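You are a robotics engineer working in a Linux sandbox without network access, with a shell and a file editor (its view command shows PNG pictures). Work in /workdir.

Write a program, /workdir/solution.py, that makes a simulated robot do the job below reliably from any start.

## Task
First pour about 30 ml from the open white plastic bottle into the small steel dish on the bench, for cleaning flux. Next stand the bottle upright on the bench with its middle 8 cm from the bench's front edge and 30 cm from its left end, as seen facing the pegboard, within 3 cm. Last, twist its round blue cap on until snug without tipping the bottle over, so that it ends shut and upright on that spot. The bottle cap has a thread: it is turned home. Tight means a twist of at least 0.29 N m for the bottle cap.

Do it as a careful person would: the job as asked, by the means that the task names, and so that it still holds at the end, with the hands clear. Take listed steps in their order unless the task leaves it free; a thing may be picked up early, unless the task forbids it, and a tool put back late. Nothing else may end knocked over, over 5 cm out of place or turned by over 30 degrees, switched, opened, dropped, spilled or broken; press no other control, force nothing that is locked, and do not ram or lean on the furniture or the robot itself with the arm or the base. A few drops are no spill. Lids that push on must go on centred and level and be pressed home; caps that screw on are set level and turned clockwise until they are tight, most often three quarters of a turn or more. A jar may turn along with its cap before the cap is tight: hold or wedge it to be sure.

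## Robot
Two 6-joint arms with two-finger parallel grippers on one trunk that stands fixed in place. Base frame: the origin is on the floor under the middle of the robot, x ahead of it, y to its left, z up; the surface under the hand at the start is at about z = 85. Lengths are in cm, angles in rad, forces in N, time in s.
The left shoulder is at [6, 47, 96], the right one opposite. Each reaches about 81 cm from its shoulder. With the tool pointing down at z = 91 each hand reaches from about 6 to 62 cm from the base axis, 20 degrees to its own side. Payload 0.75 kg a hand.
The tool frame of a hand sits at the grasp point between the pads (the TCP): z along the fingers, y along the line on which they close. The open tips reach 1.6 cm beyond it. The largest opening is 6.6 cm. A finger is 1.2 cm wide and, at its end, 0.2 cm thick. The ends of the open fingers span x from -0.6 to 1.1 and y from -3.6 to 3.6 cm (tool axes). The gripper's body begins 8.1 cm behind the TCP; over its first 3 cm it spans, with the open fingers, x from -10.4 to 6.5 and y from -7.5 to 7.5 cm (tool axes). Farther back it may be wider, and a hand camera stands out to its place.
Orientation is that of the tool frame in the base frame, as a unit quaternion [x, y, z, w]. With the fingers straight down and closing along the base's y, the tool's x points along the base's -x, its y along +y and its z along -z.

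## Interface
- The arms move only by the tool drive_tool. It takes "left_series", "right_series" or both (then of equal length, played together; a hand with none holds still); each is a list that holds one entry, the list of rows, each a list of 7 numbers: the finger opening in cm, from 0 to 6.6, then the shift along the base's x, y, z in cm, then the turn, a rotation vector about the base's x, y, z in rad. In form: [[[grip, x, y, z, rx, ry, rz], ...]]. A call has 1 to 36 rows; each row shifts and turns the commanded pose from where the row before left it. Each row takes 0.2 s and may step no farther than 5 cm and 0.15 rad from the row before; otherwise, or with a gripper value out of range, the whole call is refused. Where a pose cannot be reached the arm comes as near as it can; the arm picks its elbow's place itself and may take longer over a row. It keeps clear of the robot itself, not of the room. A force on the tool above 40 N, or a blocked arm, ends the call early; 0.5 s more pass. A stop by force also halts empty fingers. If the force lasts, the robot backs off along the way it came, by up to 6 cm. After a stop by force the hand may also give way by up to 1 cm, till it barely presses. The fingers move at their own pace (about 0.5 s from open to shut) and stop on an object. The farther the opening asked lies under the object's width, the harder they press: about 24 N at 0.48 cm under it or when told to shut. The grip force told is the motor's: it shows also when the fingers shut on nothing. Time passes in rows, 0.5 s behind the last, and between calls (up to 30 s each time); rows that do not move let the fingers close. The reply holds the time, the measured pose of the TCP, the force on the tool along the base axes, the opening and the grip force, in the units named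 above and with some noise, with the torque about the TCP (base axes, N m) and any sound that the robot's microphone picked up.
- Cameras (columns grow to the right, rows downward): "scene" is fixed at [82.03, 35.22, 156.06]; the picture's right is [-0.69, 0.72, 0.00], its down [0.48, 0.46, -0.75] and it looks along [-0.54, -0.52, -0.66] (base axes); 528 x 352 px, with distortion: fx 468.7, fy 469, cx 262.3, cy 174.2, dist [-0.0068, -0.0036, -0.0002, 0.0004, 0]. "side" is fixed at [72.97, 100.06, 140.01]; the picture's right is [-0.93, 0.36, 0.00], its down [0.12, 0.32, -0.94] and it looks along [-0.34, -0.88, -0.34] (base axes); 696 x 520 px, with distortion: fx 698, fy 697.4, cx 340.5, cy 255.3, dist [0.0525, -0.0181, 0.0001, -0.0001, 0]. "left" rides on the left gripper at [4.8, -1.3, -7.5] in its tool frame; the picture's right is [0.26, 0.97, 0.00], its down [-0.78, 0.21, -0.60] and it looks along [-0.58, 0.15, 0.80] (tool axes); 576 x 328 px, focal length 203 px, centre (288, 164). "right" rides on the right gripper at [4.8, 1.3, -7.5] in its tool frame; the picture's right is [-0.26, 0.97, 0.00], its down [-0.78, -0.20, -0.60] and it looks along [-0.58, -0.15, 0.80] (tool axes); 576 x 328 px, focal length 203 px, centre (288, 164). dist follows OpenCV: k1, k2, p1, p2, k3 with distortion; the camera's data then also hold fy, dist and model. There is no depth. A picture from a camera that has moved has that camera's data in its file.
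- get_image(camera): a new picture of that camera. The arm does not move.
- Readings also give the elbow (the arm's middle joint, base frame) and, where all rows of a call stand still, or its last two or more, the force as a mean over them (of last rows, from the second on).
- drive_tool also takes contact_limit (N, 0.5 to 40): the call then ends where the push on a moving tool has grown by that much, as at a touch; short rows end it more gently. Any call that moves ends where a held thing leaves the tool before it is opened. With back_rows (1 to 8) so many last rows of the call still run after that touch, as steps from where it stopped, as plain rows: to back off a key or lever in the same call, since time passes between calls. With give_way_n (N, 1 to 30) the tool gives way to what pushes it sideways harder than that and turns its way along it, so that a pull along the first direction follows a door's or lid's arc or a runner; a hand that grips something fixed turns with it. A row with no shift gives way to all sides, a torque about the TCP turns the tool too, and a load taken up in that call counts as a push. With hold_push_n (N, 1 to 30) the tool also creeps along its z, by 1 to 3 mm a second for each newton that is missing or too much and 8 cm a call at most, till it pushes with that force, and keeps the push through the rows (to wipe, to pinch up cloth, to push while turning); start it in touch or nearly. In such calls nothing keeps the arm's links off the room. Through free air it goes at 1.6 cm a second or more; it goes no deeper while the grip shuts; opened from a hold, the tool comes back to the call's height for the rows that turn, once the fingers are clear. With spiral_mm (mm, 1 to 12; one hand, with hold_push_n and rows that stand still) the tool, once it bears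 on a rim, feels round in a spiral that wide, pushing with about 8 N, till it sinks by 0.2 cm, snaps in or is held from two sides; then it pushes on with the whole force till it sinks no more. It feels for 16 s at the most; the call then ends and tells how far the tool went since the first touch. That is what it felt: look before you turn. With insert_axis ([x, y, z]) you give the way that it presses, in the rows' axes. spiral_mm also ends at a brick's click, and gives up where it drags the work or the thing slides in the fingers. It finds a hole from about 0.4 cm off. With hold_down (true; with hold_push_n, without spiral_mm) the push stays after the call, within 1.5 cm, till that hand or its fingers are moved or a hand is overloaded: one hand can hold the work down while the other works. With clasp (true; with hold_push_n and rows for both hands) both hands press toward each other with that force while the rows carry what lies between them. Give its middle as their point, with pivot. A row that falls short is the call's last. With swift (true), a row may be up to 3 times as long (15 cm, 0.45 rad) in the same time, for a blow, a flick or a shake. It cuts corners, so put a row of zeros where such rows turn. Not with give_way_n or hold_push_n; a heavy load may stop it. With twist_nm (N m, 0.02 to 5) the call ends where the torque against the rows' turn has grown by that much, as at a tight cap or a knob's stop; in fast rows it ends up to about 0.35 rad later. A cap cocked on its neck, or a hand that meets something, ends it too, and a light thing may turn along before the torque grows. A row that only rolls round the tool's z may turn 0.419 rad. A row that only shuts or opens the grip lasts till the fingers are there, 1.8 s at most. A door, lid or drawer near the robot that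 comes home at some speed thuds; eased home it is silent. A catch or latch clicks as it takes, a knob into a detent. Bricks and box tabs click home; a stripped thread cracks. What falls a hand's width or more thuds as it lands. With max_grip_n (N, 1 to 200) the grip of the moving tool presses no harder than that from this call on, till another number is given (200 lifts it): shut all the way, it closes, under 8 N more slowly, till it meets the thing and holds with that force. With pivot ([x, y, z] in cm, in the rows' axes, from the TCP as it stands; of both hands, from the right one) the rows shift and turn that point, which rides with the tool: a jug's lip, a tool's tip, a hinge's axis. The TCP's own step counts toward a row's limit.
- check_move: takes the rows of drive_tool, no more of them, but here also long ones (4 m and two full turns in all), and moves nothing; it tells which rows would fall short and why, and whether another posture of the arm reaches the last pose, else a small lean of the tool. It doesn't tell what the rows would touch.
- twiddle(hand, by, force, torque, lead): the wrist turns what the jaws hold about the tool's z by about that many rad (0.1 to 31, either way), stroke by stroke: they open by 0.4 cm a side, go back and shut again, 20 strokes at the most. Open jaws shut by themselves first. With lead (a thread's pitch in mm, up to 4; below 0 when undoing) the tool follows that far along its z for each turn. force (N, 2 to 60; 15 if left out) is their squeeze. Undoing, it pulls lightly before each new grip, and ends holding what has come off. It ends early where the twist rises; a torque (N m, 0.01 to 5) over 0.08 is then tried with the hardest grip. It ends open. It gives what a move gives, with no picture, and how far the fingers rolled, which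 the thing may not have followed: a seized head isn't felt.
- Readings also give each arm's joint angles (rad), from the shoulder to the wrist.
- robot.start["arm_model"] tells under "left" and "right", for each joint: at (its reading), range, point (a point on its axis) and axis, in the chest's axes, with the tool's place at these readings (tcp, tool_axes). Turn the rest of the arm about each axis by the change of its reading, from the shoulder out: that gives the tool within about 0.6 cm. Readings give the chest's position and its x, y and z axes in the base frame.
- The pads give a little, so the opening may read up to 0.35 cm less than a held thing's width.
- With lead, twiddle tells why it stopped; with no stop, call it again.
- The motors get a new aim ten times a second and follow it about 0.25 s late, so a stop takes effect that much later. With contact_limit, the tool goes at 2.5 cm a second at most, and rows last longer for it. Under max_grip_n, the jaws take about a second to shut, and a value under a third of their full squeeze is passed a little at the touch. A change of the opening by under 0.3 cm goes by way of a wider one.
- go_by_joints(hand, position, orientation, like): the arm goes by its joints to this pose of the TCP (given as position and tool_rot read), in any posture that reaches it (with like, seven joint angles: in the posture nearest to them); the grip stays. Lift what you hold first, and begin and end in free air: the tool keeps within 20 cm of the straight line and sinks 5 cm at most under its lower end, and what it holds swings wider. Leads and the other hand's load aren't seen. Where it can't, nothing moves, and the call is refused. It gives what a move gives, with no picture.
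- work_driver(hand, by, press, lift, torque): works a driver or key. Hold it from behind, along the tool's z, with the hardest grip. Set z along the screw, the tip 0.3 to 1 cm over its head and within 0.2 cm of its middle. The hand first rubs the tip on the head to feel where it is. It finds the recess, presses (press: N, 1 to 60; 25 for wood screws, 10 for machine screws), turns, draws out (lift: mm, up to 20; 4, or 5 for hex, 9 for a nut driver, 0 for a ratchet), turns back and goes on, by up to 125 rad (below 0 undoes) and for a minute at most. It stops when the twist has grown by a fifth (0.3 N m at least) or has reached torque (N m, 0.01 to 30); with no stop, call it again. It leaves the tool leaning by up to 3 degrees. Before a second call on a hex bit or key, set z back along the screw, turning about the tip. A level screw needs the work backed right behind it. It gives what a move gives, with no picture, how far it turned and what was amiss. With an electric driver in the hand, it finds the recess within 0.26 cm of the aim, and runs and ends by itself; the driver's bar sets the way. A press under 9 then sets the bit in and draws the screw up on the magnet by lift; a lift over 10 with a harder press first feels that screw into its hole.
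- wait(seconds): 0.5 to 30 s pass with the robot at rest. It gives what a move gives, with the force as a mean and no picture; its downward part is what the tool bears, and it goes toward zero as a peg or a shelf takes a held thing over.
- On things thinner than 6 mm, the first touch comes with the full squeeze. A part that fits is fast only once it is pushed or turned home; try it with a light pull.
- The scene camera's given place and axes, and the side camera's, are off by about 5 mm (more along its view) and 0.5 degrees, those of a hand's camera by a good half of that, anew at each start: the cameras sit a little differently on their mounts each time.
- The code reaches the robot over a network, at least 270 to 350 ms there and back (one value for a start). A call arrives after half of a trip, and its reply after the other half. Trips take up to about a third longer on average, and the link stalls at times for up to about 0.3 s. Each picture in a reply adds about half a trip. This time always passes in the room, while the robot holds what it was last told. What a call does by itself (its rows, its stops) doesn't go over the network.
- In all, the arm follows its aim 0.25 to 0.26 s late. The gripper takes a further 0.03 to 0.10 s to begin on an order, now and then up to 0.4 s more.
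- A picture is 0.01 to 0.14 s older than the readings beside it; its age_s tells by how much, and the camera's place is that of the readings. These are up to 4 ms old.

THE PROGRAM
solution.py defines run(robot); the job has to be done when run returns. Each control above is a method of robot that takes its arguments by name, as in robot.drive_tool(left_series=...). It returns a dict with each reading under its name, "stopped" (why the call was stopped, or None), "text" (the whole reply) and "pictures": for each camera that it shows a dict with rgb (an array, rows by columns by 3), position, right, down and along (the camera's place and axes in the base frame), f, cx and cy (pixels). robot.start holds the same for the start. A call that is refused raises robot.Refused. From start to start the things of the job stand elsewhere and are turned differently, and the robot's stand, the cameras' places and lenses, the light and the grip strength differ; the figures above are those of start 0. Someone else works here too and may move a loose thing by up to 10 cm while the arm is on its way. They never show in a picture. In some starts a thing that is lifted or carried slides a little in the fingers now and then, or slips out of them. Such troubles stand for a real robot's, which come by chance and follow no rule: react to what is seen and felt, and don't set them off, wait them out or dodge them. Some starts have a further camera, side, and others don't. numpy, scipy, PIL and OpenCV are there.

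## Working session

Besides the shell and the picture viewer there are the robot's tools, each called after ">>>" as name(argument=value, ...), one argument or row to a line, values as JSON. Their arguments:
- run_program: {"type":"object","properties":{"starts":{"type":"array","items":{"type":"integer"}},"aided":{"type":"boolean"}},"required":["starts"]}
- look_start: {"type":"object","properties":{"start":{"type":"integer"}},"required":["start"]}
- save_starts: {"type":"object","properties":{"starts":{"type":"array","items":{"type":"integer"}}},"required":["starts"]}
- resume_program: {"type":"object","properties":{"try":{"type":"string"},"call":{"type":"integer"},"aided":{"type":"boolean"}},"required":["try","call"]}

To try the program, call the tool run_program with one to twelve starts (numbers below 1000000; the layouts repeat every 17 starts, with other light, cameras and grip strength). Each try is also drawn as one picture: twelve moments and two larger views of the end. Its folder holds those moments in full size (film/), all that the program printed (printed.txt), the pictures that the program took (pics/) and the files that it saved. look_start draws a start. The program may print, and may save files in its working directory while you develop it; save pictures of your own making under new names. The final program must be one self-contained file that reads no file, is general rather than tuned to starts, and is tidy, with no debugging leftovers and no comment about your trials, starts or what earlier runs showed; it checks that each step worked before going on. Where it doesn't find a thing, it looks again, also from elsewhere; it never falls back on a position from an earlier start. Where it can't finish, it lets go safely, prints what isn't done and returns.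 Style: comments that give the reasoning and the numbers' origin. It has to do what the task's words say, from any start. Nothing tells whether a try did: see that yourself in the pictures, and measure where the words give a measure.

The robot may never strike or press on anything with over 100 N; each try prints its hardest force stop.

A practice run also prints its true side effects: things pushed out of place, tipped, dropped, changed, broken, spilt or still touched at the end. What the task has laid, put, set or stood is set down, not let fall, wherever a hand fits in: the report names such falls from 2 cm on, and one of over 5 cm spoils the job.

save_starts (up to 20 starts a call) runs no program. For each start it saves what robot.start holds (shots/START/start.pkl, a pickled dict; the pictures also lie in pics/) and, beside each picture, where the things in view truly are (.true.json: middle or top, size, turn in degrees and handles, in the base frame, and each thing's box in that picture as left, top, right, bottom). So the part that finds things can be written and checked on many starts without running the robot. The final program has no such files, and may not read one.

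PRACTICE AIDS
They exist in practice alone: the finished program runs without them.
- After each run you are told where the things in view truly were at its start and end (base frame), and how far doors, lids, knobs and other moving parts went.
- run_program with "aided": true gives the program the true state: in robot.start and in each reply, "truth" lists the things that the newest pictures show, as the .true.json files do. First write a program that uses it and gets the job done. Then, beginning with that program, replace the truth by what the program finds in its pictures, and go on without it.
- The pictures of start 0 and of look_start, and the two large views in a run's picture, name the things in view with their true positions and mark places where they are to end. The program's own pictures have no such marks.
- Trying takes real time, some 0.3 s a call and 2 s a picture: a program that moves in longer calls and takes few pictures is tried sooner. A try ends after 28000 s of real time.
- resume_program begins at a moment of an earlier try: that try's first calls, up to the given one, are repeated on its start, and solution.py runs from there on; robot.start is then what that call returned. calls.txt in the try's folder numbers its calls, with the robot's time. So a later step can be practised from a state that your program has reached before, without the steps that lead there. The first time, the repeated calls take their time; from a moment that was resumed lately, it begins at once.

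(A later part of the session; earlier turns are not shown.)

```bash
cd /workdir && ls && wc -l dev/*.py && cat dev/a_head.py dev/c_view.py
```

```text
__pycache__
dev
dev.sh
mk.sh
nt.sh
pics
pnp.py
runs
shots
solution.py
start0
tab.py
    66 dev/a_head.py
   310 dev/b_arm.py
    66 dev/c_view.py
    47 dev/cal.py
    71 dev/d2_bench.py
   221 dev/d_shape.py
    34 dev/data.py
    27 dev/e1.py
    21 dev/e10.py
    27 dev/e11.py
    20 dev/e12.py
    21 dev/e13.py
    21 dev/e2.py
    14 dev/e3.py
    18 dev/e4.py
    80 dev/e5.py
    12 dev/e6.py
    11 dev/e7.py
    31 dev/e8.py
    16 dev/e9.py
   707 dev/f_job.py
    26 dev/fric.py
    20 dev/jl.py
    17 dev/jm.py
     6 dev/lg.py
    82 dev/lib0.py
    22 dev/lv.py
    18 dev/mont.py
    13 dev/rect.py
    22 dev/rig_dev.py
    29 dev/stiff.py
    54 dev/x_seat.py
    35 dev/z_dev.py
  2185 total
"""Pour 30 ml from the bottle into the dish, stand the bottle on its spot, and screw its cap on."""
from collections import namedtuple
from itertools import product

import cv2
import numpy as np
from scipy.spatial.transform import Rotation

POUR_ML = 30.0                     # these five come from the task; lengths are in cm throughout
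FROM_FRONT, FROM_END = 8.0, 30.0
TIGHT_NM = 0.29
BENCH_Z = 85.0

UP = np.array([0.0, 0.0, 1.0])
DEG = np.pi / 180


class Trouble(Exception):
    """A step did not work, and trying again did not help."""


def unit(v):
    return np.asarray(v, float) / np.linalg.norm(v)


def dot(a, b):
    return np.einsum("...k,...k", a, b)


def turn(vector):
    return cv2.Rodrigues(np.asarray(vector, float))[0]


def turn_of(matrix):
    return Rotation.from_matrix(matrix).as_rotvec()


def turn_between(a, b):
    """The smallest turn that takes the direction a to b."""
    axis = np.cross(a, b)
    size = np.linalg.norm(axis)
    return turn(axis / size * np.arctan2(size, a @ b)) if size > 1e-9 else np.eye(3)


def angle_between(a, b):
    return np.arctan2(np.linalg.norm(np.cross(a, b)), a @ b)


def heading(azimuth):
    return np.array([np.cos(azimuth), np.sin(azimuth), 0.0])


def aim(azimuth, pitch):
    """Tool axes with the fingers towards `azimuth`, `pitch` below level, closing level."""
    ahead = heading(azimuth)
    z = ahead * np.cos(pitch) - UP * np.sin(pitch)
    x = -ahead * np.sin(pitch) - UP * np.cos(pitch)
    return np.column_stack([x, np.cross(z, x), z])


def eased(steps):
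    """Fractions from 0 to 1 that start and end gently; the longest step is 1.5 / steps."""
    t = np.linspace(0, 1, steps + 1)
    return t * t * (3 - 2 * t)


# ---------------------------------------------------------------- pictures

GREY, BLUE, LEVEL = range(3)       # a picture's planes: brightness, blueness, brightness round about


class View:
    """A picture, freed of distortion and colour cast, with the pose of its camera."""

    def __init__(self, picture, hand=None):
        self.focal = np.array([picture["f"], picture.get("fy", picture["f"])])
        self.centre = np.array([picture["cx"], picture["cy"]]) - 0.5
        self.eye = np.array(picture["position"], float)
        self.axes = Rotation.from_matrix([picture[name] for name in ("right", "down", "along")]).as_matrix()
        self.hand = hand           # for a hand's camera: TCP, tool axes and opening
        self.screens = []          # balls (x, y, z, radius) round whatever hides a part of the picture
        rgb = np.asarray(picture["rgb"], np.float32)
        if "dist" in picture:
            lens = np.array([[self.focal[0], 0, self.centre[0]], [0, self.focal[1], self.centre[1]], [0, 0, 1]])
            rgb = cv2.undistort(rgb, lens, np.array(picture["dist"], float))
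        grey = rgb.mean(axis=2)
        lit = (grey > 25) & (grey < 230)
        if lit.any():              # most of the room is grey, so the median colour is the cast
            rgb = rgb / np.median(rgb[lit] / grey[lit, None], axis=0)
        # The 15 keeps the grain of dark places from counting as contrast.
        self.planes = np.dstack([grey, rgb[..., 2] - rgb[..., 0], cv2.GaussianBlur(grey, (0, 0), 3) + 15])

    def project(self, points):
        local = (points - self.eye) @ self.axes.T
        return local[..., :2] / np.maximum(local[..., 2:], 0.1) * self.focal + self.centre

    def rays(self, pixels):
        flat = (pixels - self.centre) / self.focal
        rays = np.concatenate([flat, np.ones_like(flat[..., :1])], axis=-1) @ self.axes
        return rays / np.linalg.norm(rays, axis=-1, keepdims=True)

    def at_height(self, point, height):
        """Where the line of sight through a point passes this height."""
        return self.eye + (point - self.eye) * (height - self.eye[2]) / (point[2] - self.eye[2])

    def sees(self, points):
        """Which points lie in the picture, and not behind one of this hand's fingers."""
        pixels = self.project(points)
        seen = np.all((pixels > 2) & (pixels < np.array(self.planes.shape[1::-1]) - 3), axis=-1)
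        sight = points - self.eye
        for ball in self.screens:
            middle = ball[:3] - self.eye
            seen &= sight @ middle < np.sqrt(max(middle @ middle - ball[3] ** 2, 0) * dot(sight, sight))
        if self.hand:
            place, rot, opening = self.hand
            eye, points = (self.eye - place) @ rot, (points - place) @ rot
            # The tips end at z = 1.6 and x = 1.1; behind them a finger widens by about 0.35 cm a cm.
            # A line of sight is tested where it passes the tips, or just short of its end.
            share = np.minimum((1.9 - eye[2]) / np.maximum(points[..., 2] - eye[2], 0.1), 0.97)
            x, y, z = (eye[k] + share * (points[..., k] - eye[k]) for k in range(3))
            seen &= (abs(y) < opening / 2 - 0.1) | (x > 1.9 - 0.37 * z)
        return seen


def sample(image, pixels):
    """The image's values at these pixels (any shape, column and row last)."""
    flat = np.asarray(pixels, np.float32).reshape(-1, 2)
    padded = np.resize(flat, (len(flat) // 1024 + 1, 1024, 2))     # remap takes no long strips
    values = cv2.remap(image, padded, None, cv2.INTER_LINEAR, borderMode=cv2.BORDER_REPLICATE)
    return values.reshape(-1, *image.shape[2:])[:len(flat)].reshape(pixels.shape[:-1] + image.shape[2:])
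```

```bash
cd /workdir && cat dev/d_shape.py dev/d2_bench.py
```

```text
# ---------------------------------------------------------------- round things

# How an edge shows: the plane, weights for three samples across it, whether its sign is free,
# and the contrast (as a share of the brightness round about) from which it counts in full.
CONTOUR = (GREY, (1, 0, -1), True, 0.2)
BLUE_ENDS = (BLUE, (1, 0, -1), False, 0.3)
BLUE_BEGINS = (BLUE, (-1, 0, 1), False, 0.3)
BRIGHT_ENDS = (GREY, (1, 0, -1), False, 0.2)
BRIGHT_BEGINS = (GREY, (-1, 0, 1), False, 0.2)
DARK_LINE = (GREY, (0.5, -1, 0.5), False, 0.3)
BRIGHT_LINE = (GREY, (-0.5, 1, -0.5), False, 0.25)

# An edge point: its radius, height and angle from the side nearest to the camera; on a smooth
# contour, which of the two sides; the (radial, axial) normals of the faces that meet there and the
# way across it; whether it is a mark and no contour; and how it shows.
EDGE = np.dtype([("r", float), ("z", float), ("angle", float), ("side", int), ("face", float, 2),
                 ("other", float, 2), ("across", float, 2), ("mark", bool),
                 ("plane", int), ("taps", float, 3), ("free", bool), ("contrast", float)])

Seen = namedtuple("Seen", "foot axis match")    # a thing's pose, and the share of its edges that are there


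class Outline:
    """Where a round thing's edges fall in a view, for many places of its foot at once."""

    def __init__(self, edges, view, feet, axis):
        sight = view.eye - feet
        rise = (sight @ axis)[:, None]
        near = sight - rise * axis
        distance = np.linalg.norm(near, axis=1, keepdims=True) + 1e-9
        near = (near / distance)[:, None]
        beside = np.cross(axis, near)
        up, face, other = rise - edges["z"], edges["face"].T, edges["other"].T
        grazing = (edges["r"] - face[1] / (face[0] + 1e-9) * up) / distance
        angle = np.where(edges["side"], edges["side"] * np.arccos(np.clip(grazing, -1, 1)), edges["angle"])
        out = distance * np.cos(angle) - edges["r"]
        face, other = ((normal[0] * out + normal[1] * up) / np.hypot(out, up) for normal in (face, other))
        # A corner is on the contour where just one of its two faces is turned to the camera.
        due = np.where(edges["side"], abs(grazing) < 1, np.where(edges["mark"], abs(face - 1) < 0.75, face * other < 0))
        due |= ~edges["face"].any(axis=1)
        used = due.any(axis=0)
        self.edges = edges = edges[used]
        cos, sin = np.cos(angle[:, used, None]), np.sin(angle[:, used, None])
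        radial = cos * near + sin * beside
        self.points = feet[:, None] + edges["r"][:, None] * radial + edges["z"][:, None] * axis
        self.pixels = view.project(self.points)
        tangent = np.where(edges["side"][:, None], edges["face"][:, :1] * axis - edges["face"][:, 1:] * radial,
                           cos * beside - sin * near)
        sight = self.points - view.eye
        across = np.cross(sight, tangent)
        # An edge seen end-on crowds its points into a few pixels, so each of them counts for less.
        self.due = due[:, used] * np.linalg.norm(across, axis=-1) / np.linalg.norm(sight, axis=-1)
        self.seen = self.due * view.sees(self.points)
        across *= np.sign(dot(across, edges["across"][:, :1] * radial + edges["across"][:, 1:] * axis))[..., None]
        across /= np.linalg.norm(across @ view.axes[:2].T, axis=-1, keepdims=True) + 1e-9
        self.normals = across @ view.axes[:2].T
        # How many pixels a shift of 1 cm along each base axis moves an edge along its normal.
        self.gain = across * view.focal[0] / np.maximum(sight @ view.axes[2], 0.1)[..., None]

    def strength(self, planes, width, offsets=0.0):
        """How clearly each edge shows `offsets` pixels along its normal, with taps `width` apart."""
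        taps = offsets + np.array([[-width], [0], [width]])
        values = sample(planes, self.pixels[:, :, None] + taps * self.normals[:, :, None])
        values = np.where(self.edges["plane"][:, None] == BLUE, values[..., BLUE], values[..., GREY])
        response = dot(values, self.edges["taps"]) / (sample(planes, self.pixels)[..., LEVEL] * self.edges["contrast"])
        return np.where(self.edges["free"], abs(response), response)

    def match(self, found, kinds):
        """The share of the edges that were found. Contour and marks must both be there, a hidden
        edge counts a little against a guess, and very few edge points prove nothing."""
        shares = []
        for kind in kinds:
            seen, due = (np.where(self.edges["mark"] == kind, which, 0) for which in (self.seen, self.due))
            shares.append(np.sum(found * seen, axis=-1) / (np.sum(0.6 * seen + 0.4 * due, axis=-1) + 1))
        return np.prod(np.maximum(shares, 0), axis=0) ** (1 / len(shares))


class Shape:
    """A body of revolution, as the edges that it shows: its contour, and circles marked on it.

    The profile lists (radius, height) from the foot up. A mark is (radius, height, look, facing);
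    it shows where a surface with the normal `facing` would, or all round if that is None.
    """

    def __init__(self, name, profile, contour, marks, spacing, sure):
        self.name, self.sure = name, sure      # from the match `sure` on, a find is believed
        corners = np.array([(0, 0), *profile, (0, profile[-1][1])], float)
        self.profile, (self.radius, self.height) = corners[1:-1], corners.max(axis=0)
        normals = [unit((b[1] - a[1], a[0] - b[0])) for a, b in zip(corners, corners[1:])]
        edges = []

        def round_about(radius):
            count = max(12, int(2 * np.pi * radius / spacing))
            return (np.arange(count) + 0.5) * 2 * np.pi / count - np.pi

        if contour:
            for corner, below, above in zip(corners[1:], normals, normals[1:]):
                if below[0] * above[1] > below[1] * above[0]:
                    edges += [(*corner, angle, 0, below, above, below + above, False, *contour)
                              for angle in round_about(corner[0])]
            for a, b, normal in zip(corners[1:], corners[2:], normals[1:-1]):
                count = int(np.linalg.norm(b - a) / spacing) + 1
                edges += [(*(a + (b - a) * (k + 0.5) / count), 0, side, normal, normal, normal, False, *contour)
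                          for k in range(count) for side in (-1, 1)]
        for radius, height, look, facing, (first, last) in marks:
            normal, across = (unit(facing), (0, 1)) if facing else ((0, 0), (1, 0))
            edges += [(radius, height, angle, 0, normal, normal, across, True, *look)
                      for angle in round_about(radius) if first * DEG <= abs(angle) < last * DEG]
        self.edges = np.array(edges, EDGE)
        self.kinds = np.unique(self.edges["mark"])

    def balls(self, foot, axis=UP, margin=0.0):
        """Balls (x, y, z, radius) that stand in for it: along its axis, or in a ring if it is flat."""
        if self.height < self.radius:
            ring = [foot + UP * self.height / 2 + heading(k * np.pi / 5) * (self.radius - self.height / 2) for k in range(10)]
            return np.column_stack([ring, np.full(10, 0.6 * self.height + margin)])
        count = int(self.height / self.radius) + 1
        heights = (np.arange(count) + 0.5) * self.height / count
        radii = np.interp(heights - self.radius / 2, self.profile[:, 1], self.profile[:, 0])
        return np.column_stack([foot + np.outer(heights, axis), 1.15 * radii + margin])

    def fit(self, view, foot, axis, **doubt):
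        """The best fit from guesses a little nearer and farther, as shading can pass for a narrower contour."""
        sight = foot + axis * self.height / 2 - view.eye
        return max((self.pull(view, foot + sight * share, axis, **doubt) for share in (-0.06, -0.03, 0, 0.03, 0.06)),
                   key=lambda seen: seen.match)

    def pull(self, view, foot, axis, shift=1.0, lean=4 * DEG, reach=0.5):
        """Pull a guess onto the picture's edges, looking up to `reach` cm for them.

        `shift` (cm, or one value for each base axis) and `lean` tell how far the guess may be off.
        """
        middle = foot + axis * self.height / 2
        scale = view.focal[0] / max((middle - view.eye) @ view.axes[2], 2)
        trust = np.diag(np.r_[np.ones(3) / shift, np.ones(3) / lean] ** 2)
        moved = np.zeros(6)
        for window in [*np.geomspace(max(2.5, reach * scale), 1.5, 8), 1.5, 1.5]:
            outline = Outline(self.edges, view, foot[None], axis)
            if outline.seen.sum() < 4:
                return Seen(foot, axis, 0.0)
            offsets = np.arange(-int(2 * window) - 1, int(2 * window) + 2) / 2
            strength = outline.strength(view.planes, 1.5, offsets[:, None, None, None])
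            before, here, after, offsets = strength[:-2], strength[1:-1], strength[2:], offsets[1:-1]
            # Of the peaks along each normal, a clear one near the guess wins.
            merit = np.where((here >= before) & (here > after), np.tanh(here), 0)
            best = np.argmax(merit / (1 + (offsets[:, None] / window) ** 2), axis=0), np.arange(here.shape[1])
            bend = np.minimum(before + after - 2 * here, -1e-6)[best]
            gap = offsets[best[0]] + np.clip((before - after)[best] / (4 * bend), -0.25, 0.25)
            clear = np.maximum(merit[best], 0) * outline.seen[0]
            slopes = np.hstack([outline.gain[0], np.cross(outline.points[0] - middle, outline.gain[0])])
            step = np.zeros(6)
            for _ in range(4):     # edges that disagree with the rest lose their say
                weight = clear / (1 + ((gap - slopes @ step) / (0.6 * window)) ** 2) ** 2 / max(1, window / 3) ** 2
                step = np.linalg.solve(slopes.T * weight @ slopes + trust, slopes.T * weight @ gap - trust @ moved)
            moved += step
            middle, axis = middle + step[:3], turn(step[3:]) @ axis
            foot = middle - axis * self.height / 2
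        return Seen(foot, axis, float(outline.match(clear / (1 + (gap - slopes @ step) ** 4), self.kinds)[0]))

    def scores(self, view, planes, width, feet, every):
        """A rough match for each of many upright guesses, from every so-manieth edge point."""
        outlines = (Outline(self.edges[::every], view, some, UP) for some in np.array_split(feet, len(feet) // 2000 + 1))
        return np.concatenate([o.match(np.tanh(o.strength(planes, width)), self.kinds) for o in outlines])

    def search(self, view, around, within):
        """The likeliest places, best first, where this thing stands on the bench near `around`."""
        middle = np.array([around[0], around[1], BENCH_Z + self.height / 2])
        # Guesses lie a third of a cm apart across the view, and 7 % apart along it.
        pixel = max(0.8, 0.17 * view.focal[0] / np.linalg.norm(middle - view.eye))
        height, width = view.planes.shape[:2]
        rays = view.rays(np.mgrid[0:width:2 * pixel, 0:height:2 * pixel].reshape(2, -1).T)
        # A hand's camera truly sits up to 1.5 cm and 0.1 rad from its reading.
        shift, lean = (1.5, 0.1) if view.hand else (0.3, 0.003)
        feet = []
        for distance in 6 * 1.07 ** np.arange(56):
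            off = view.eye + rays * distance - middle
            slack = shift + distance * (0.035 * abs(rays[:, 2]) + lean * np.hypot(rays[:, 0], rays[:, 1]))
            feet.append(off[(abs(off[:, 2]) < slack) & (np.hypot(off[:, 0], off[:, 1]) < within)])
        feet = np.concatenate(feet) + middle - UP * self.height / 2
        if not len(feet):
            return []
        soft = cv2.GaussianBlur(view.planes, (0, 0), 0.7 * pixel)
        feet = feet[np.argsort(-self.scores(view, soft, 2 * pixel, feet, 5))[:2000]]
        scores, finds = self.scores(view, soft, 2 * pixel, feet, 1), []
        rays = (feet - view.eye) / np.linalg.norm(feet - view.eye, axis=1, keepdims=True)
        while len(finds) < 6 and scores.max() > 0.5 * max([0.2] + [find.match for find in finds]):
            best = np.argmax(scores)
            foot = feet[best]
            if not view.hand:      # a fixed camera is good enough to put the guess on the bench
                foot = view.at_height(foot, BENCH_Z)
            fit = self.fit if view.hand else self.pull
            finds.append(fit(view, foot, UP, shift=np.array([3, 3, shift]), lean=lean))
            scores[np.linalg.norm(rays - rays[best], axis=1) < 4 * pixel / view.focal[0]] = 0
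        return sorted(finds, key=lambda find: -find.match)

    def find(self, view, around, within):
        """The best of them, if it can be believed."""
        finds = self.search(view, around, within)
        return finds[0] if finds and finds[0].match > self.sure else None


# The things' sizes (cm), measured in close pictures.
ROUND = (0, 180)
BODY = [(2.3, 0), (2.6, 0.3), (2.6, 8.8), (2.41, 9.3), (1.94, 10), (1.45, 10.75), (1.14, 11.2), (1.14, 12.8)]
BOTTLE = Shape("bottle", BODY, CONTOUR, [(2.6, 6.9, BLUE_BEGINS, (1, 0), ROUND), (2.6, 7.79, BLUE_ENDS, (1, 0), ROUND),
                                         (1.38, 11.0, DARK_LINE, (1, 0), ROUND)], 0.4, 0.33)
# The bottle from close above, where it is brighter than all round it, and the blue ring shows in full.
NECK = Shape("bottle", [(2.3, 0), (2.6, 0.3), (2.6, 8.69), (2.43, 9.3), (1.94, 10), (1.0, 12.8)], BRIGHT_ENDS,
             [(1.37, 10.99, BRIGHT_BEGINS, None, (0, 100)), (1.14, 11.19, BRIGHT_ENDS, None, (0, 75)),
              (0.99, 12.8, BRIGHT_BEGINS, None, (0, 100)), (2.6, 7.08, DARK_LINE, (1, 0.3), (0, 50))], 0.2, 0.38)
CAP = Shape("cap", [(1.4, 0), (1.4, 1.6)], BLUE_ENDS, [], 0.18, 0.42)
# The cap from close above: on the neck only its top is sure, as its foot merges with the blue ring.
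TOP_EDGE = [(1.38, 1.57, BRIGHT_ENDS, None, (0, 70)), (1.38, 1.57, BLUE_ENDS, None, (70, 180))]
CAP_TOP = Shape("cap", CAP.profile, None, TOP_EDGE, 0.12, 0.5)
CAP_NEAR = Shape("cap", CAP.profile, None, TOP_EDGE + [(1.4, 0, BLUE_ENDS, None, (0, 65))], 0.12, 0.5)
# From afar the dish is a bright ring. Near by it shows its contour, and while dry the seam of its floor.
BOWL = [(3.37, 0), (3.85, 3.05), (4.0, 3.15), (4.02, 3.3)]
NEAR_RIM, SEAM = (4.0, 3.15, BRIGHT_ENDS, None, (0, 70)), (3.05, 0.44, BRIGHT_ENDS, None, (120, 180))
DISH = Shape("dish", BOWL, None, [(3.85, 3.27, BRIGHT_LINE, None, ROUND)], 0.35, 0.5)
DISH_NEAR = Shape("dish", BOWL, CONTOUR, [NEAR_RIM, SEAM], 0.25, 0.45)
DISH_RIM = Shape("dish", BOWL, CONTOUR, [NEAR_RIM], 0.25, 0.4)


# ---------------------------------------------------------------- the bench's edges

def bench_edge(view, inside, outward, length):
    """The first straight edge on the bench's plane on the way `outward` from the point `inside`.

    It is followed for `length` cm to either side. Gives a point on it and its normal, or None.
    """
    steps, along = np.arange(0, 45, 0.2), np.arange(-length, length, 0.2)
    # The bench stands about square to the robot; a hand's camera adds its own lean.
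    normals = [turn(UP * angle) @ outward for angle in np.arange(-20, 21) * (0.4 if view.hand else 0.2) * DEG]
    contrast = np.zeros((len(normals), len(steps) - 2))
    for row, normal in zip(contrast, normals):
        points = inside + steps[:, None, None] * normal + along[:, None] * np.cross(UP, normal)
        values = sample(view.planes, view.project(points))
        grey = np.where(view.sees(points), values[..., GREY], np.nan)
        # What lies beyond the edge changes along it, so it is judged in pieces of 3 cm,
        # of which two in three must show it.
        rise = (grey[2:] - grey[:-2]) / values[1:-1, :, LEVEL]
        pieces = abs(rise.reshape(len(rise), -1, 15).mean(axis=2))
        enough = np.isfinite(pieces).sum(axis=1) >= 3
        if enough.any():
            row[enough] = np.nanpercentile(pieces[enough], 35, axis=1)
    clear = np.flatnonzero(contrast.max(axis=0) > 0.11)      # the bench's mottling stays under 0.08
    if not len(clear):
        return None
    near = contrast[:, clear[0]:clear[0] + 5]
    angle, step = np.unravel_index(np.argmax(near), near.shape)
    return inside + steps[1 + clear[0] + step] * normals[angle], normals[angle]


def spot_in(view, feet):
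    """Where the bottle is to stand, by the edges that this view shows beyond the things' feet."""
    end = bench_edge(view, np.array([feet[:, 0].mean(), feet[:, 1].max() - 2, BENCH_Z]), heading(np.pi / 2), 12)
    if end is None:
        return None
    front = bench_edge(view, np.array([feet[:, 0].min() + 2, end[0][1] - 22, BENCH_Z]), heading(np.pi), 18)
    if front is None:
        return None
    on_front = front[0] + np.cross(UP, front[1]) * (FROM_END + (front[0] - end[0]) @ end[1])
    return on_front - FROM_FRONT * front[1]


# ---------------------------------------------------------------- liquid in the dish

HEIGHTS = np.arange(0, 2.6, 0.03)


def inner_radius(height):
    return 2.96 + 0.22 * height


def far_wall(view, dish):
    """The picture's brightness on the dish's far inner wall, a row for each of HEIGHTS."""
    away = unit(np.cross(np.cross(dish.axis, dish.foot - view.eye), dish.axis))
    angles = np.linspace(-50, 50, 41)[:, None] * DEG
    radial = np.cos(angles) * away + np.sin(angles) * np.cross(dish.axis, away)
    points = dish.foot + inner_radius(HEIGHTS)[:, None, None] * radial + HEIGHTS[:, None, None] * dish.axis
    return sample(view.planes, view.project(points))[..., GREY]


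def level_in(view, dish):
    """The height at which the bare wall ends: at the floor's seam, or at the liquid's edge."""
    wall = np.log(far_wall(view, dish) + 15)
    step = np.median(wall[:-8] - wall[8:], axis=1)
    return HEIGHTS[4 + np.argmax(step)]


def volume(dry, level):
    return np.pi * inner_radius((dry + level) / 2) ** 2 * (level - dry)
```

```bash
cd /workdir && cat dev/b_arm.py
```

```text
# ---------------------------------------------------------------- arms

JOINTS = [0, 1, 3, 4, 5, 6]        # the readings list a seventh joint that never moves
# Dry friction leaves each joint a dead band (rad, full width; measured by slow sweeps to and fro).
DEAD_BAND = np.array([0.006, 0.042, 0.013, 0.006, 0.012, 0.006])
# A step back by this much more frees each joint for sure, though its dead band varies.
BACK_OFF = np.array([0.006, 0.015, 0.014, 0.008, 0.010, 0.008])
# Joint ranges, less a margin. The wrist's bend stays above 0.25 rad: a straight wrist is
# singular, and the arm stalls there.
JOINT_LOW = np.array([-2.9, -1.7, 0.32, -2.85, 0.25, -2.9])
JOINT_HIGH = np.array([2.9, 1.15, 2.9, 2.85, 2.12, 2.9])
BENT = np.array([0, 0.4, 1.4, 0, 0, 0])    # a posture with both links pointing forward, to solve from
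OPEN = 6.6
# Balls that fill the hand's given spans: x, y beyond the pad, z and radius for each finger and its
# rail, then x, y, z and radius for the motor, the camera's mount and the wrist.
FINGER = np.array([[0.3, 0.1, 0.9, 0.8], [0.3, 0.7, -2, 1.6], [0, 1.5, -6, 2.4], [-0.5, 1.7, -10, 2.5]])
PALM = np.array([[2.5, 0, -11, 4], [-3, 0, -12, 3.5], [-7.4, 0, -11, 3], [0, 0, -17, 4]])


def gap(balls, others):
    """The least distance between two sets of balls."""
    return np.min(np.linalg.norm(balls[:, None, :3] - others[:, :3], axis=-1) - balls[:, 3:] - others[:, 3])


class Arm:
    """One arm: its kinematics, and moves that make up for the joints' dead bands."""

    def __init__(self, rig, side):
        self.rig, self.side = rig, side
        start = rig.robot.start
        model = start["arm_model"][side]
        chest = np.array(start["chest position"])
        self.at = np.array(model["at"])[JOINTS]
        self.points = np.array(model["point"])[JOINTS] + chest
        self.axes = np.array([unit(a) for a in np.array(model["axis"])[JOINTS]])
        self.tcp = np.array(model["tcp"]) + chest
        self.tool = Rotation.from_matrix(np.array(model["tool_axes"]).T).as_matrix()
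        self.shoulder = self.points[1]
        self.bent = self.chain(BENT)
        self.lead = np.zeros(6)    # how far each joint's aim lies ahead of it, within its dead band
        self.grip = OPEN
        self.lean = np.eye(3)      # how the tool truly leans against its reading
        # The tool's axes as commanded. Only a turn about this very z leaves the other joints still.
        # The arms start aimed straight down, and sag a little from that.
        self.told = aim(0, np.pi / 2)
        if np.linalg.norm(turn_of(self.pose[1] @ self.told.T)) > 0.06:
            self.told = self.pose[1]
        self.camera = (start["pictures"][side]["position"] - self.pose[0]) @ self.pose[1]
        self.mount = np.zeros(3)   # how far the camera truly sits from that given place (tool axes)
        self.shape = self.held = self.width = None      # what the hand holds, its pose in tool axes, its width

    def reading(self, name):
        return np.array(self.rig.last[f"{self.side}_{name}"])

    @property
    def joints(self):
        return self.reading("joint angles")[JOINTS]

    @property
    def pose(self):
        return self.reading("position"), self.lean @ Rotation.from_quat(self.reading("tool_rot")).as_matrix()

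    @property
    def opening(self):
        return float(self.reading("opening"))

    @property
    def carried(self):
        place, rot = self.pose
        return Seen(place + rot @ self.held.foot, rot @ self.held.axis, self.held.match)

    def carrying(self, foot, axis, rot):
        """The pose, turned about like `rot`, that brings the held thing to this foot and axis."""
        rot = turn_between(rot @ self.held.axis, axis) @ rot
        return foot - rot @ self.held.foot, rot

    def down(self, place, roll=0.0):
        """Tool axes that point down at `place` with the last joint at `roll`."""
        return aim(self.azimuth_to(place) - roll, np.pi / 2)

    def level(self, seen):
        """Learn the tool's true lean from a thing that this hand's camera saw standing. Gives it upright."""
        place, change = self.pose[0], turn_between(seen.axis, UP)
        self.lean = change @ self.lean
        return Seen(place + change @ (seen.foot - place), UP, seen.match)

    def azimuth_to(self, point):
        return np.arctan2(point[1] - self.shoulder[1], point[0] - self.shoulder[0])

    def chain(self, q):
        """TCP, tool axes, and each joint's point and axis at the joint angles q."""
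        rot, shift, points, axes = np.eye(3), np.zeros(3), [], []
        for point, axis, angle in zip(self.points, self.axes, q - self.at):
            points.append(rot @ point + shift)
            axes.append(rot @ axis)
            step = turn(axis * angle)
            shift = shift + rot @ (point - step @ point)
            rot = rot @ step
        return rot @ self.tcp + shift, rot @ self.tool, points, axes

    def solve(self, place, rot):
        """Joint angles for a tool pose (elbow up, wrist bent forward), or None if out of reach."""
        tcp0, rot0, points, axes = self.bent
        rot = self.lean.T @ rot
        upper, fore = points[2] - points[1], points[4] - points[2]
        a, b = np.linalg.norm(upper), np.linalg.norm(fore)
        wrist = place - rot @ rot0.T @ (tcp0 - points[4]) - self.shoulder
        reach = np.linalg.norm(wrist)
        if not 10 < reach < a + b:
            return None

        def rise(v):
            return np.arctan2(v[2], np.hypot(v[0], v[1]))

        q = np.zeros(6)
        q[0] = axes[0][2] * (np.arctan2(wrist[1], wrist[0]) - np.arctan2(fore[1], fore[0]))
        q[1] = rise(upper) - rise(wrist) - np.arccos((a * a + reach ** 2 - b * b) / (2 * a * reach))
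        q[2] = rise(fore) - rise(wrist) + np.arccos((b * b + reach ** 2 - a * a) / (2 * b * reach)) - q[1]
        q += BENT
        rest = rot0 @ self.chain(q)[1].T @ rot @ rot0.T
        basis = np.column_stack([axes[3], axes[4], np.cross(axes[3], axes[4])])
        q[3:] = Rotation.from_matrix(basis.T @ rest @ basis).as_euler("XYX")
        return q if np.all((q > JOINT_LOW) & (q < JOINT_HIGH)) else None

    def body(self, joints):
        """Balls round forearm and hand, and round what it holds, at these joint angles."""
        place, rot, points, _ = self.chain(joints)
        finger = FINGER + [0, (self.width if self.held else self.grip) / 2, 0, 0]
        hand = np.vstack([finger, finger * [1, -1, 1, 1], PALM] + ([self.shape.balls(*self.held[:2])] if self.held else []))
        hand[:, :3] = place + hand[:, :3] @ (self.lean @ rot).T
        return np.vstack([hand, np.column_stack([np.linspace(points[4], points[2], 6), np.full(6, 4.0)])])

    def room(self, poses, obstacles):
        """The least gap to the obstacles at all these poses; there is none at a pose out of reach."""
        joints = [self.solve(*pose) for pose in poses]
        return min(-np.inf if q is None else gap(self.body(q), obstacles) for q in joints)

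    def ease(self, poses):
        """How far (rad) the joints stay from their limits at all these poses; negative if one is out of reach."""
        joints = [self.solve(*pose) for pose in poses]
        if any(q is None for q in joints):
            return -np.inf
        return min(np.min(joints - JOINT_LOW), np.min(JOINT_HIGH - joints))

    def drive(self, rows, **options):
        """Play rows of [x, y, z, rx, ry, rz]. Tells whether a stop that the options ask for came."""
        rows = [[float(self.grip)] + [float(v) for v in row] for row in rows]
        for first in range(0, len(rows), 36):
            some = rows[first:first + 36]
            stopped = self.rig.call("drive_tool", **{self.side + "_series": [some]}, **options)["stopped"]
            for row in some:
                self.told = turn(row[4:]) @ self.told
            if stopped:            # after a stop the robot aims at where the tool is
                self.told, self.lead = self.lean.T @ self.pose[1], np.zeros(6)
            if self.held and self.opening < self.width - 0.8:
                self.held = None
                raise Trouble(f"the {self.shape.name} left the {self.side} hand")
            if stopped and not options:
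                raise Trouble(f"the {self.side} arm was {stopped}")
            if stopped:
                return True
        return False

    def follow(self, path):
        """Follow joint angles, one set a row. A joint that turns back is first led across its dead band."""
        half = DEAD_BAND / 2
        lead = self.lead
        poses = [self.chain(path[0] + lead)[:2]]
        for before, after in zip(path, path[1:]):
            # Tenfold, so that a move of 4 mrad, a little over the joints' scatter, crosses the widest band.
            lead = np.clip(lead + 10 * (after - before), -half, half)
            poses.append(self.chain(after + lead)[:2])
        rows = []
        for (p0, r0), (p1, r1) in zip(poses, poses[1:]):
            row = np.r_[p1 - p0, turn_of(r1 @ r0.T)]
            parts = int(max(np.linalg.norm(row[:3]) / 4.8, np.linalg.norm(row[3:]) / 0.145)) + 1
            rows += [row / parts] * parts
        self.lead = lead
        self.drive(rows)

    def rest(self):
        """Take the lead off the joints. Left on, it makes them creep by some mm in ten seconds."""
        (p0, r0), (p1, r1) = self.chain(self.here + self.lead)[:2], self.chain(self.here)[:2]
        self.lead = np.zeros(6)
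        self.drive([np.r_[p1 - p0, turn_of(r1 @ r0.T)]])

    def reach(self, place, rot):
        joints = self.solve(place, rot)
        if joints is None:
            raise Trouble(f"the {self.side} arm cannot reach {np.round(place, 1)}")
        return joints

    @property
    def here(self):
        """The present joint angles; solved from the pose where that works, as it is read more finely."""
        joints = self.solve(*self.pose)
        return self.joints if joints is None or abs(joints - self.joints).max() > 0.1 else joints

    def line(self, place, rot, step=2.5, step_turn=0.08):
        """Move straight, by at most `step` cm and `step_turn` rad a row."""
        p0, r0 = self.pose
        spin = turn_of(rot @ r0.T)
        rows = 1.5 * max(np.linalg.norm(place - p0) / step, np.linalg.norm(spin) / step_turn)
        path = [self.reach(p0 + (place - p0) * t, turn(spin * t) @ r0) for t in eased(int(rows) + 1)[1:]]
        self.follow([self.here] + path)

    def swing(self, joints):
        """Move through free air by the joints, which keeps the wrist from its straight posture."""
        start = self.here
        step, step_turn = (2, 0.06) if self.held and self.shape is BOTTLE else (3.5, 0.13)     # lest it slop
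        poses = [self.chain(q) for q in np.linspace(start, joints, 11)]
        rows = 15 * max(max(np.linalg.norm(b[0] - a[0]) / step, np.linalg.norm(turn_of(b[1] @ a[1].T)) / step_turn)
                        for a, b in zip(poses, poses[1:]))
        self.follow([start + (joints - start) * t for t in eased(int(rows) + 1)])

    def settle(self, place, rot, within=0.1):
        """Come to a pose exactly. Each joint backs off and comes again from the same side, that of a
        descent: then friction leaves the same rest each time, and the next try takes it up."""
        goal = self.reach(place, rot)
        away = np.where(self.reach(place + UP, rot) - goal > -0.002, BACK_OFF, -BACK_OFF)
        if np.linalg.norm(place - self.pose[0]) > 1:
            self.line(place + 0.5 * UP, rot, step=1.5)
        for _ in range(5):
            self.follow([self.here] + [goal + away * share for share in (1, 1, 1, 0.5, 0.2, 0)])
            off = (place - self.pose[0]) * [1, 1, 0.5]      # height matters least
            self.rig.note('   settle', self.side, place - self.pose[0], turn_of(rot @ self.pose[1].T) / DEG)  # DEV
            if np.linalg.norm(off) < within and np.linalg.norm(turn_of(rot @ self.pose[1].T)) < DEG:
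                break

    def roll(self, angle, step=0.25, **options):
        """Turn the tool about its z: clockwise from above when it points down."""
        rows = int(abs(angle) / step) + 1
        self.lead[5] = np.sign(angle) * DEAD_BAND[5] / 2
        return self.drive([np.r_[0, 0, 0, self.told[:, 2] * angle / rows]] * rows, **options)

    def rise(self, height, step=2.5):
        place, rot = self.pose
        self.line(place + UP * height, rot, step)

    def sink(self, most):
        """Go down till something bears the hand, and tell whether that came within `most` cm.

        Friction hides a light touch from the force reading, but the soft arm then stops sinking.
        """
        for count in range(int(most / 0.3) + 1):
            before = self.pose[0][2]
            self.rise(-0.3)
            if count and before - self.pose[0][2] < 0.11:
                return True
        return False

    def jaws(self, opening):
        self.grip, self.held = opening, None
        self.drive([np.zeros(6)] * 2)

    def take(self, shape, foot):
        """Shut the jaws on a thing that was seen standing between them."""
        self.jaws(0)
        # The pads give by up to 0.35 cm.
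        if not -0.6 < self.opening - 2 * shape.radius < 0.3:
            raise Trouble(f"the {self.side} hand missed the {shape.name}")
        place, rot = self.pose
        # The jaws bring it to their middle.
        self.shape, self.width = shape, self.opening
        self.held = Seen((foot - place) @ rot * [1, 0, 1], UP @ rot, shape.sure)
        self.check_hold(lean=1.5 * DEG)

    def check_hold(self, ignore=0.0, view=None, **doubt):
        """See how the held thing sits now, and tell how far it has slid. Less than `ignore` cm is not noted."""
        view, (foot, axis, _), (place, rot) = view or self.view(), self.carried, self.pose
        seen = self.shape.fit(view, foot, axis, **doubt)
        if seen.match < 0.9 * self.held.match:     # it may have turned between the pads, or sunk
            turned = [turn(rot[:, 1] * angle * DEG) for angle in (-20, -10, 0, 10, 20)]
            others = [self.shape.fit(view, place + r @ (foot - place) - UP * drop, r @ axis)
                      for r in turned for drop in (0, 0.7, 1.4, 2.1)]
            other = max(others, key=lambda other: other.match)
            seen = other if other.match > 1.15 * seen.match else seen
        slid = max(np.linalg.norm(seen.foot - foot + (seen.axis - axis) * up) for up in (0, self.shape.height))
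        self.rig.note('  hold', self.side, (seen.foot - place) @ rot, seen.axis @ rot, seen.match, 'slid', slid, self.rig.tell(self.shape))  # DEV
        if seen.match < self.shape.sure:
            raise Trouble(f"the {self.shape.name} cannot be made out in the {self.side} hand")
        if slid > ignore:
            self.held = Seen((seen.foot - place) @ rot, seen.axis @ rot, seen.match)
        return slid

    def view(self):
        place, rot = self.pose
        view = View(self.rig.picture(self.side), (place, rot, self.opening))
        view.eye = place + self.lean @ (view.eye - place) + rot @ self.mount
        view.axes = view.axes @ self.lean.T
        return view

    def calibrate(self, sightings):
        """Find the tool's true lean and the camera's true place from looks at one point.

        A sighting is the tool's pose and the point in its axes. The point stays where it is,
        so looks from two heights show the lean, and looks at two rolls the camera's place.
        """
        rows, targets = [np.diag([0, 0, 0, 1 / (5 * DEG), 1 / (5 * DEG), 1 / 0.4, 1 / 0.4])], [np.zeros(7)]
        for place, rot, local in sightings:
            offset, sight = rot @ local, rot @ (local - self.camera)
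            distance, along = np.linalg.norm(sight), np.outer(unit(sight), unit(sight))
            # The direction is good to a pixel, the distance only to a few per cent.
            weight = (np.eye(3) - along) / (0.005 * distance) + along / (0.002 * distance ** 2)
            rows.append(weight @ np.column_stack([np.eye(3), np.cross(offset, np.eye(3)[:2]).T, -rot[:, :2]]))
            targets.append(weight @ (place + offset))
        point, lean, mount = np.split(np.linalg.lstsq(np.vstack(rows), np.concatenate(targets), rcond=None)[0], [3, 5])
        self.rig.note('  calibrate', point, lean / DEG, mount, (np.vstack(rows) @ np.r_[point, lean, mount] - np.concatenate(targets))[7:])  # DEV
        self.lean, self.mount = turn(np.r_[lean, 0]) @ self.lean, self.mount + np.r_[mount, 0]
        return point
```

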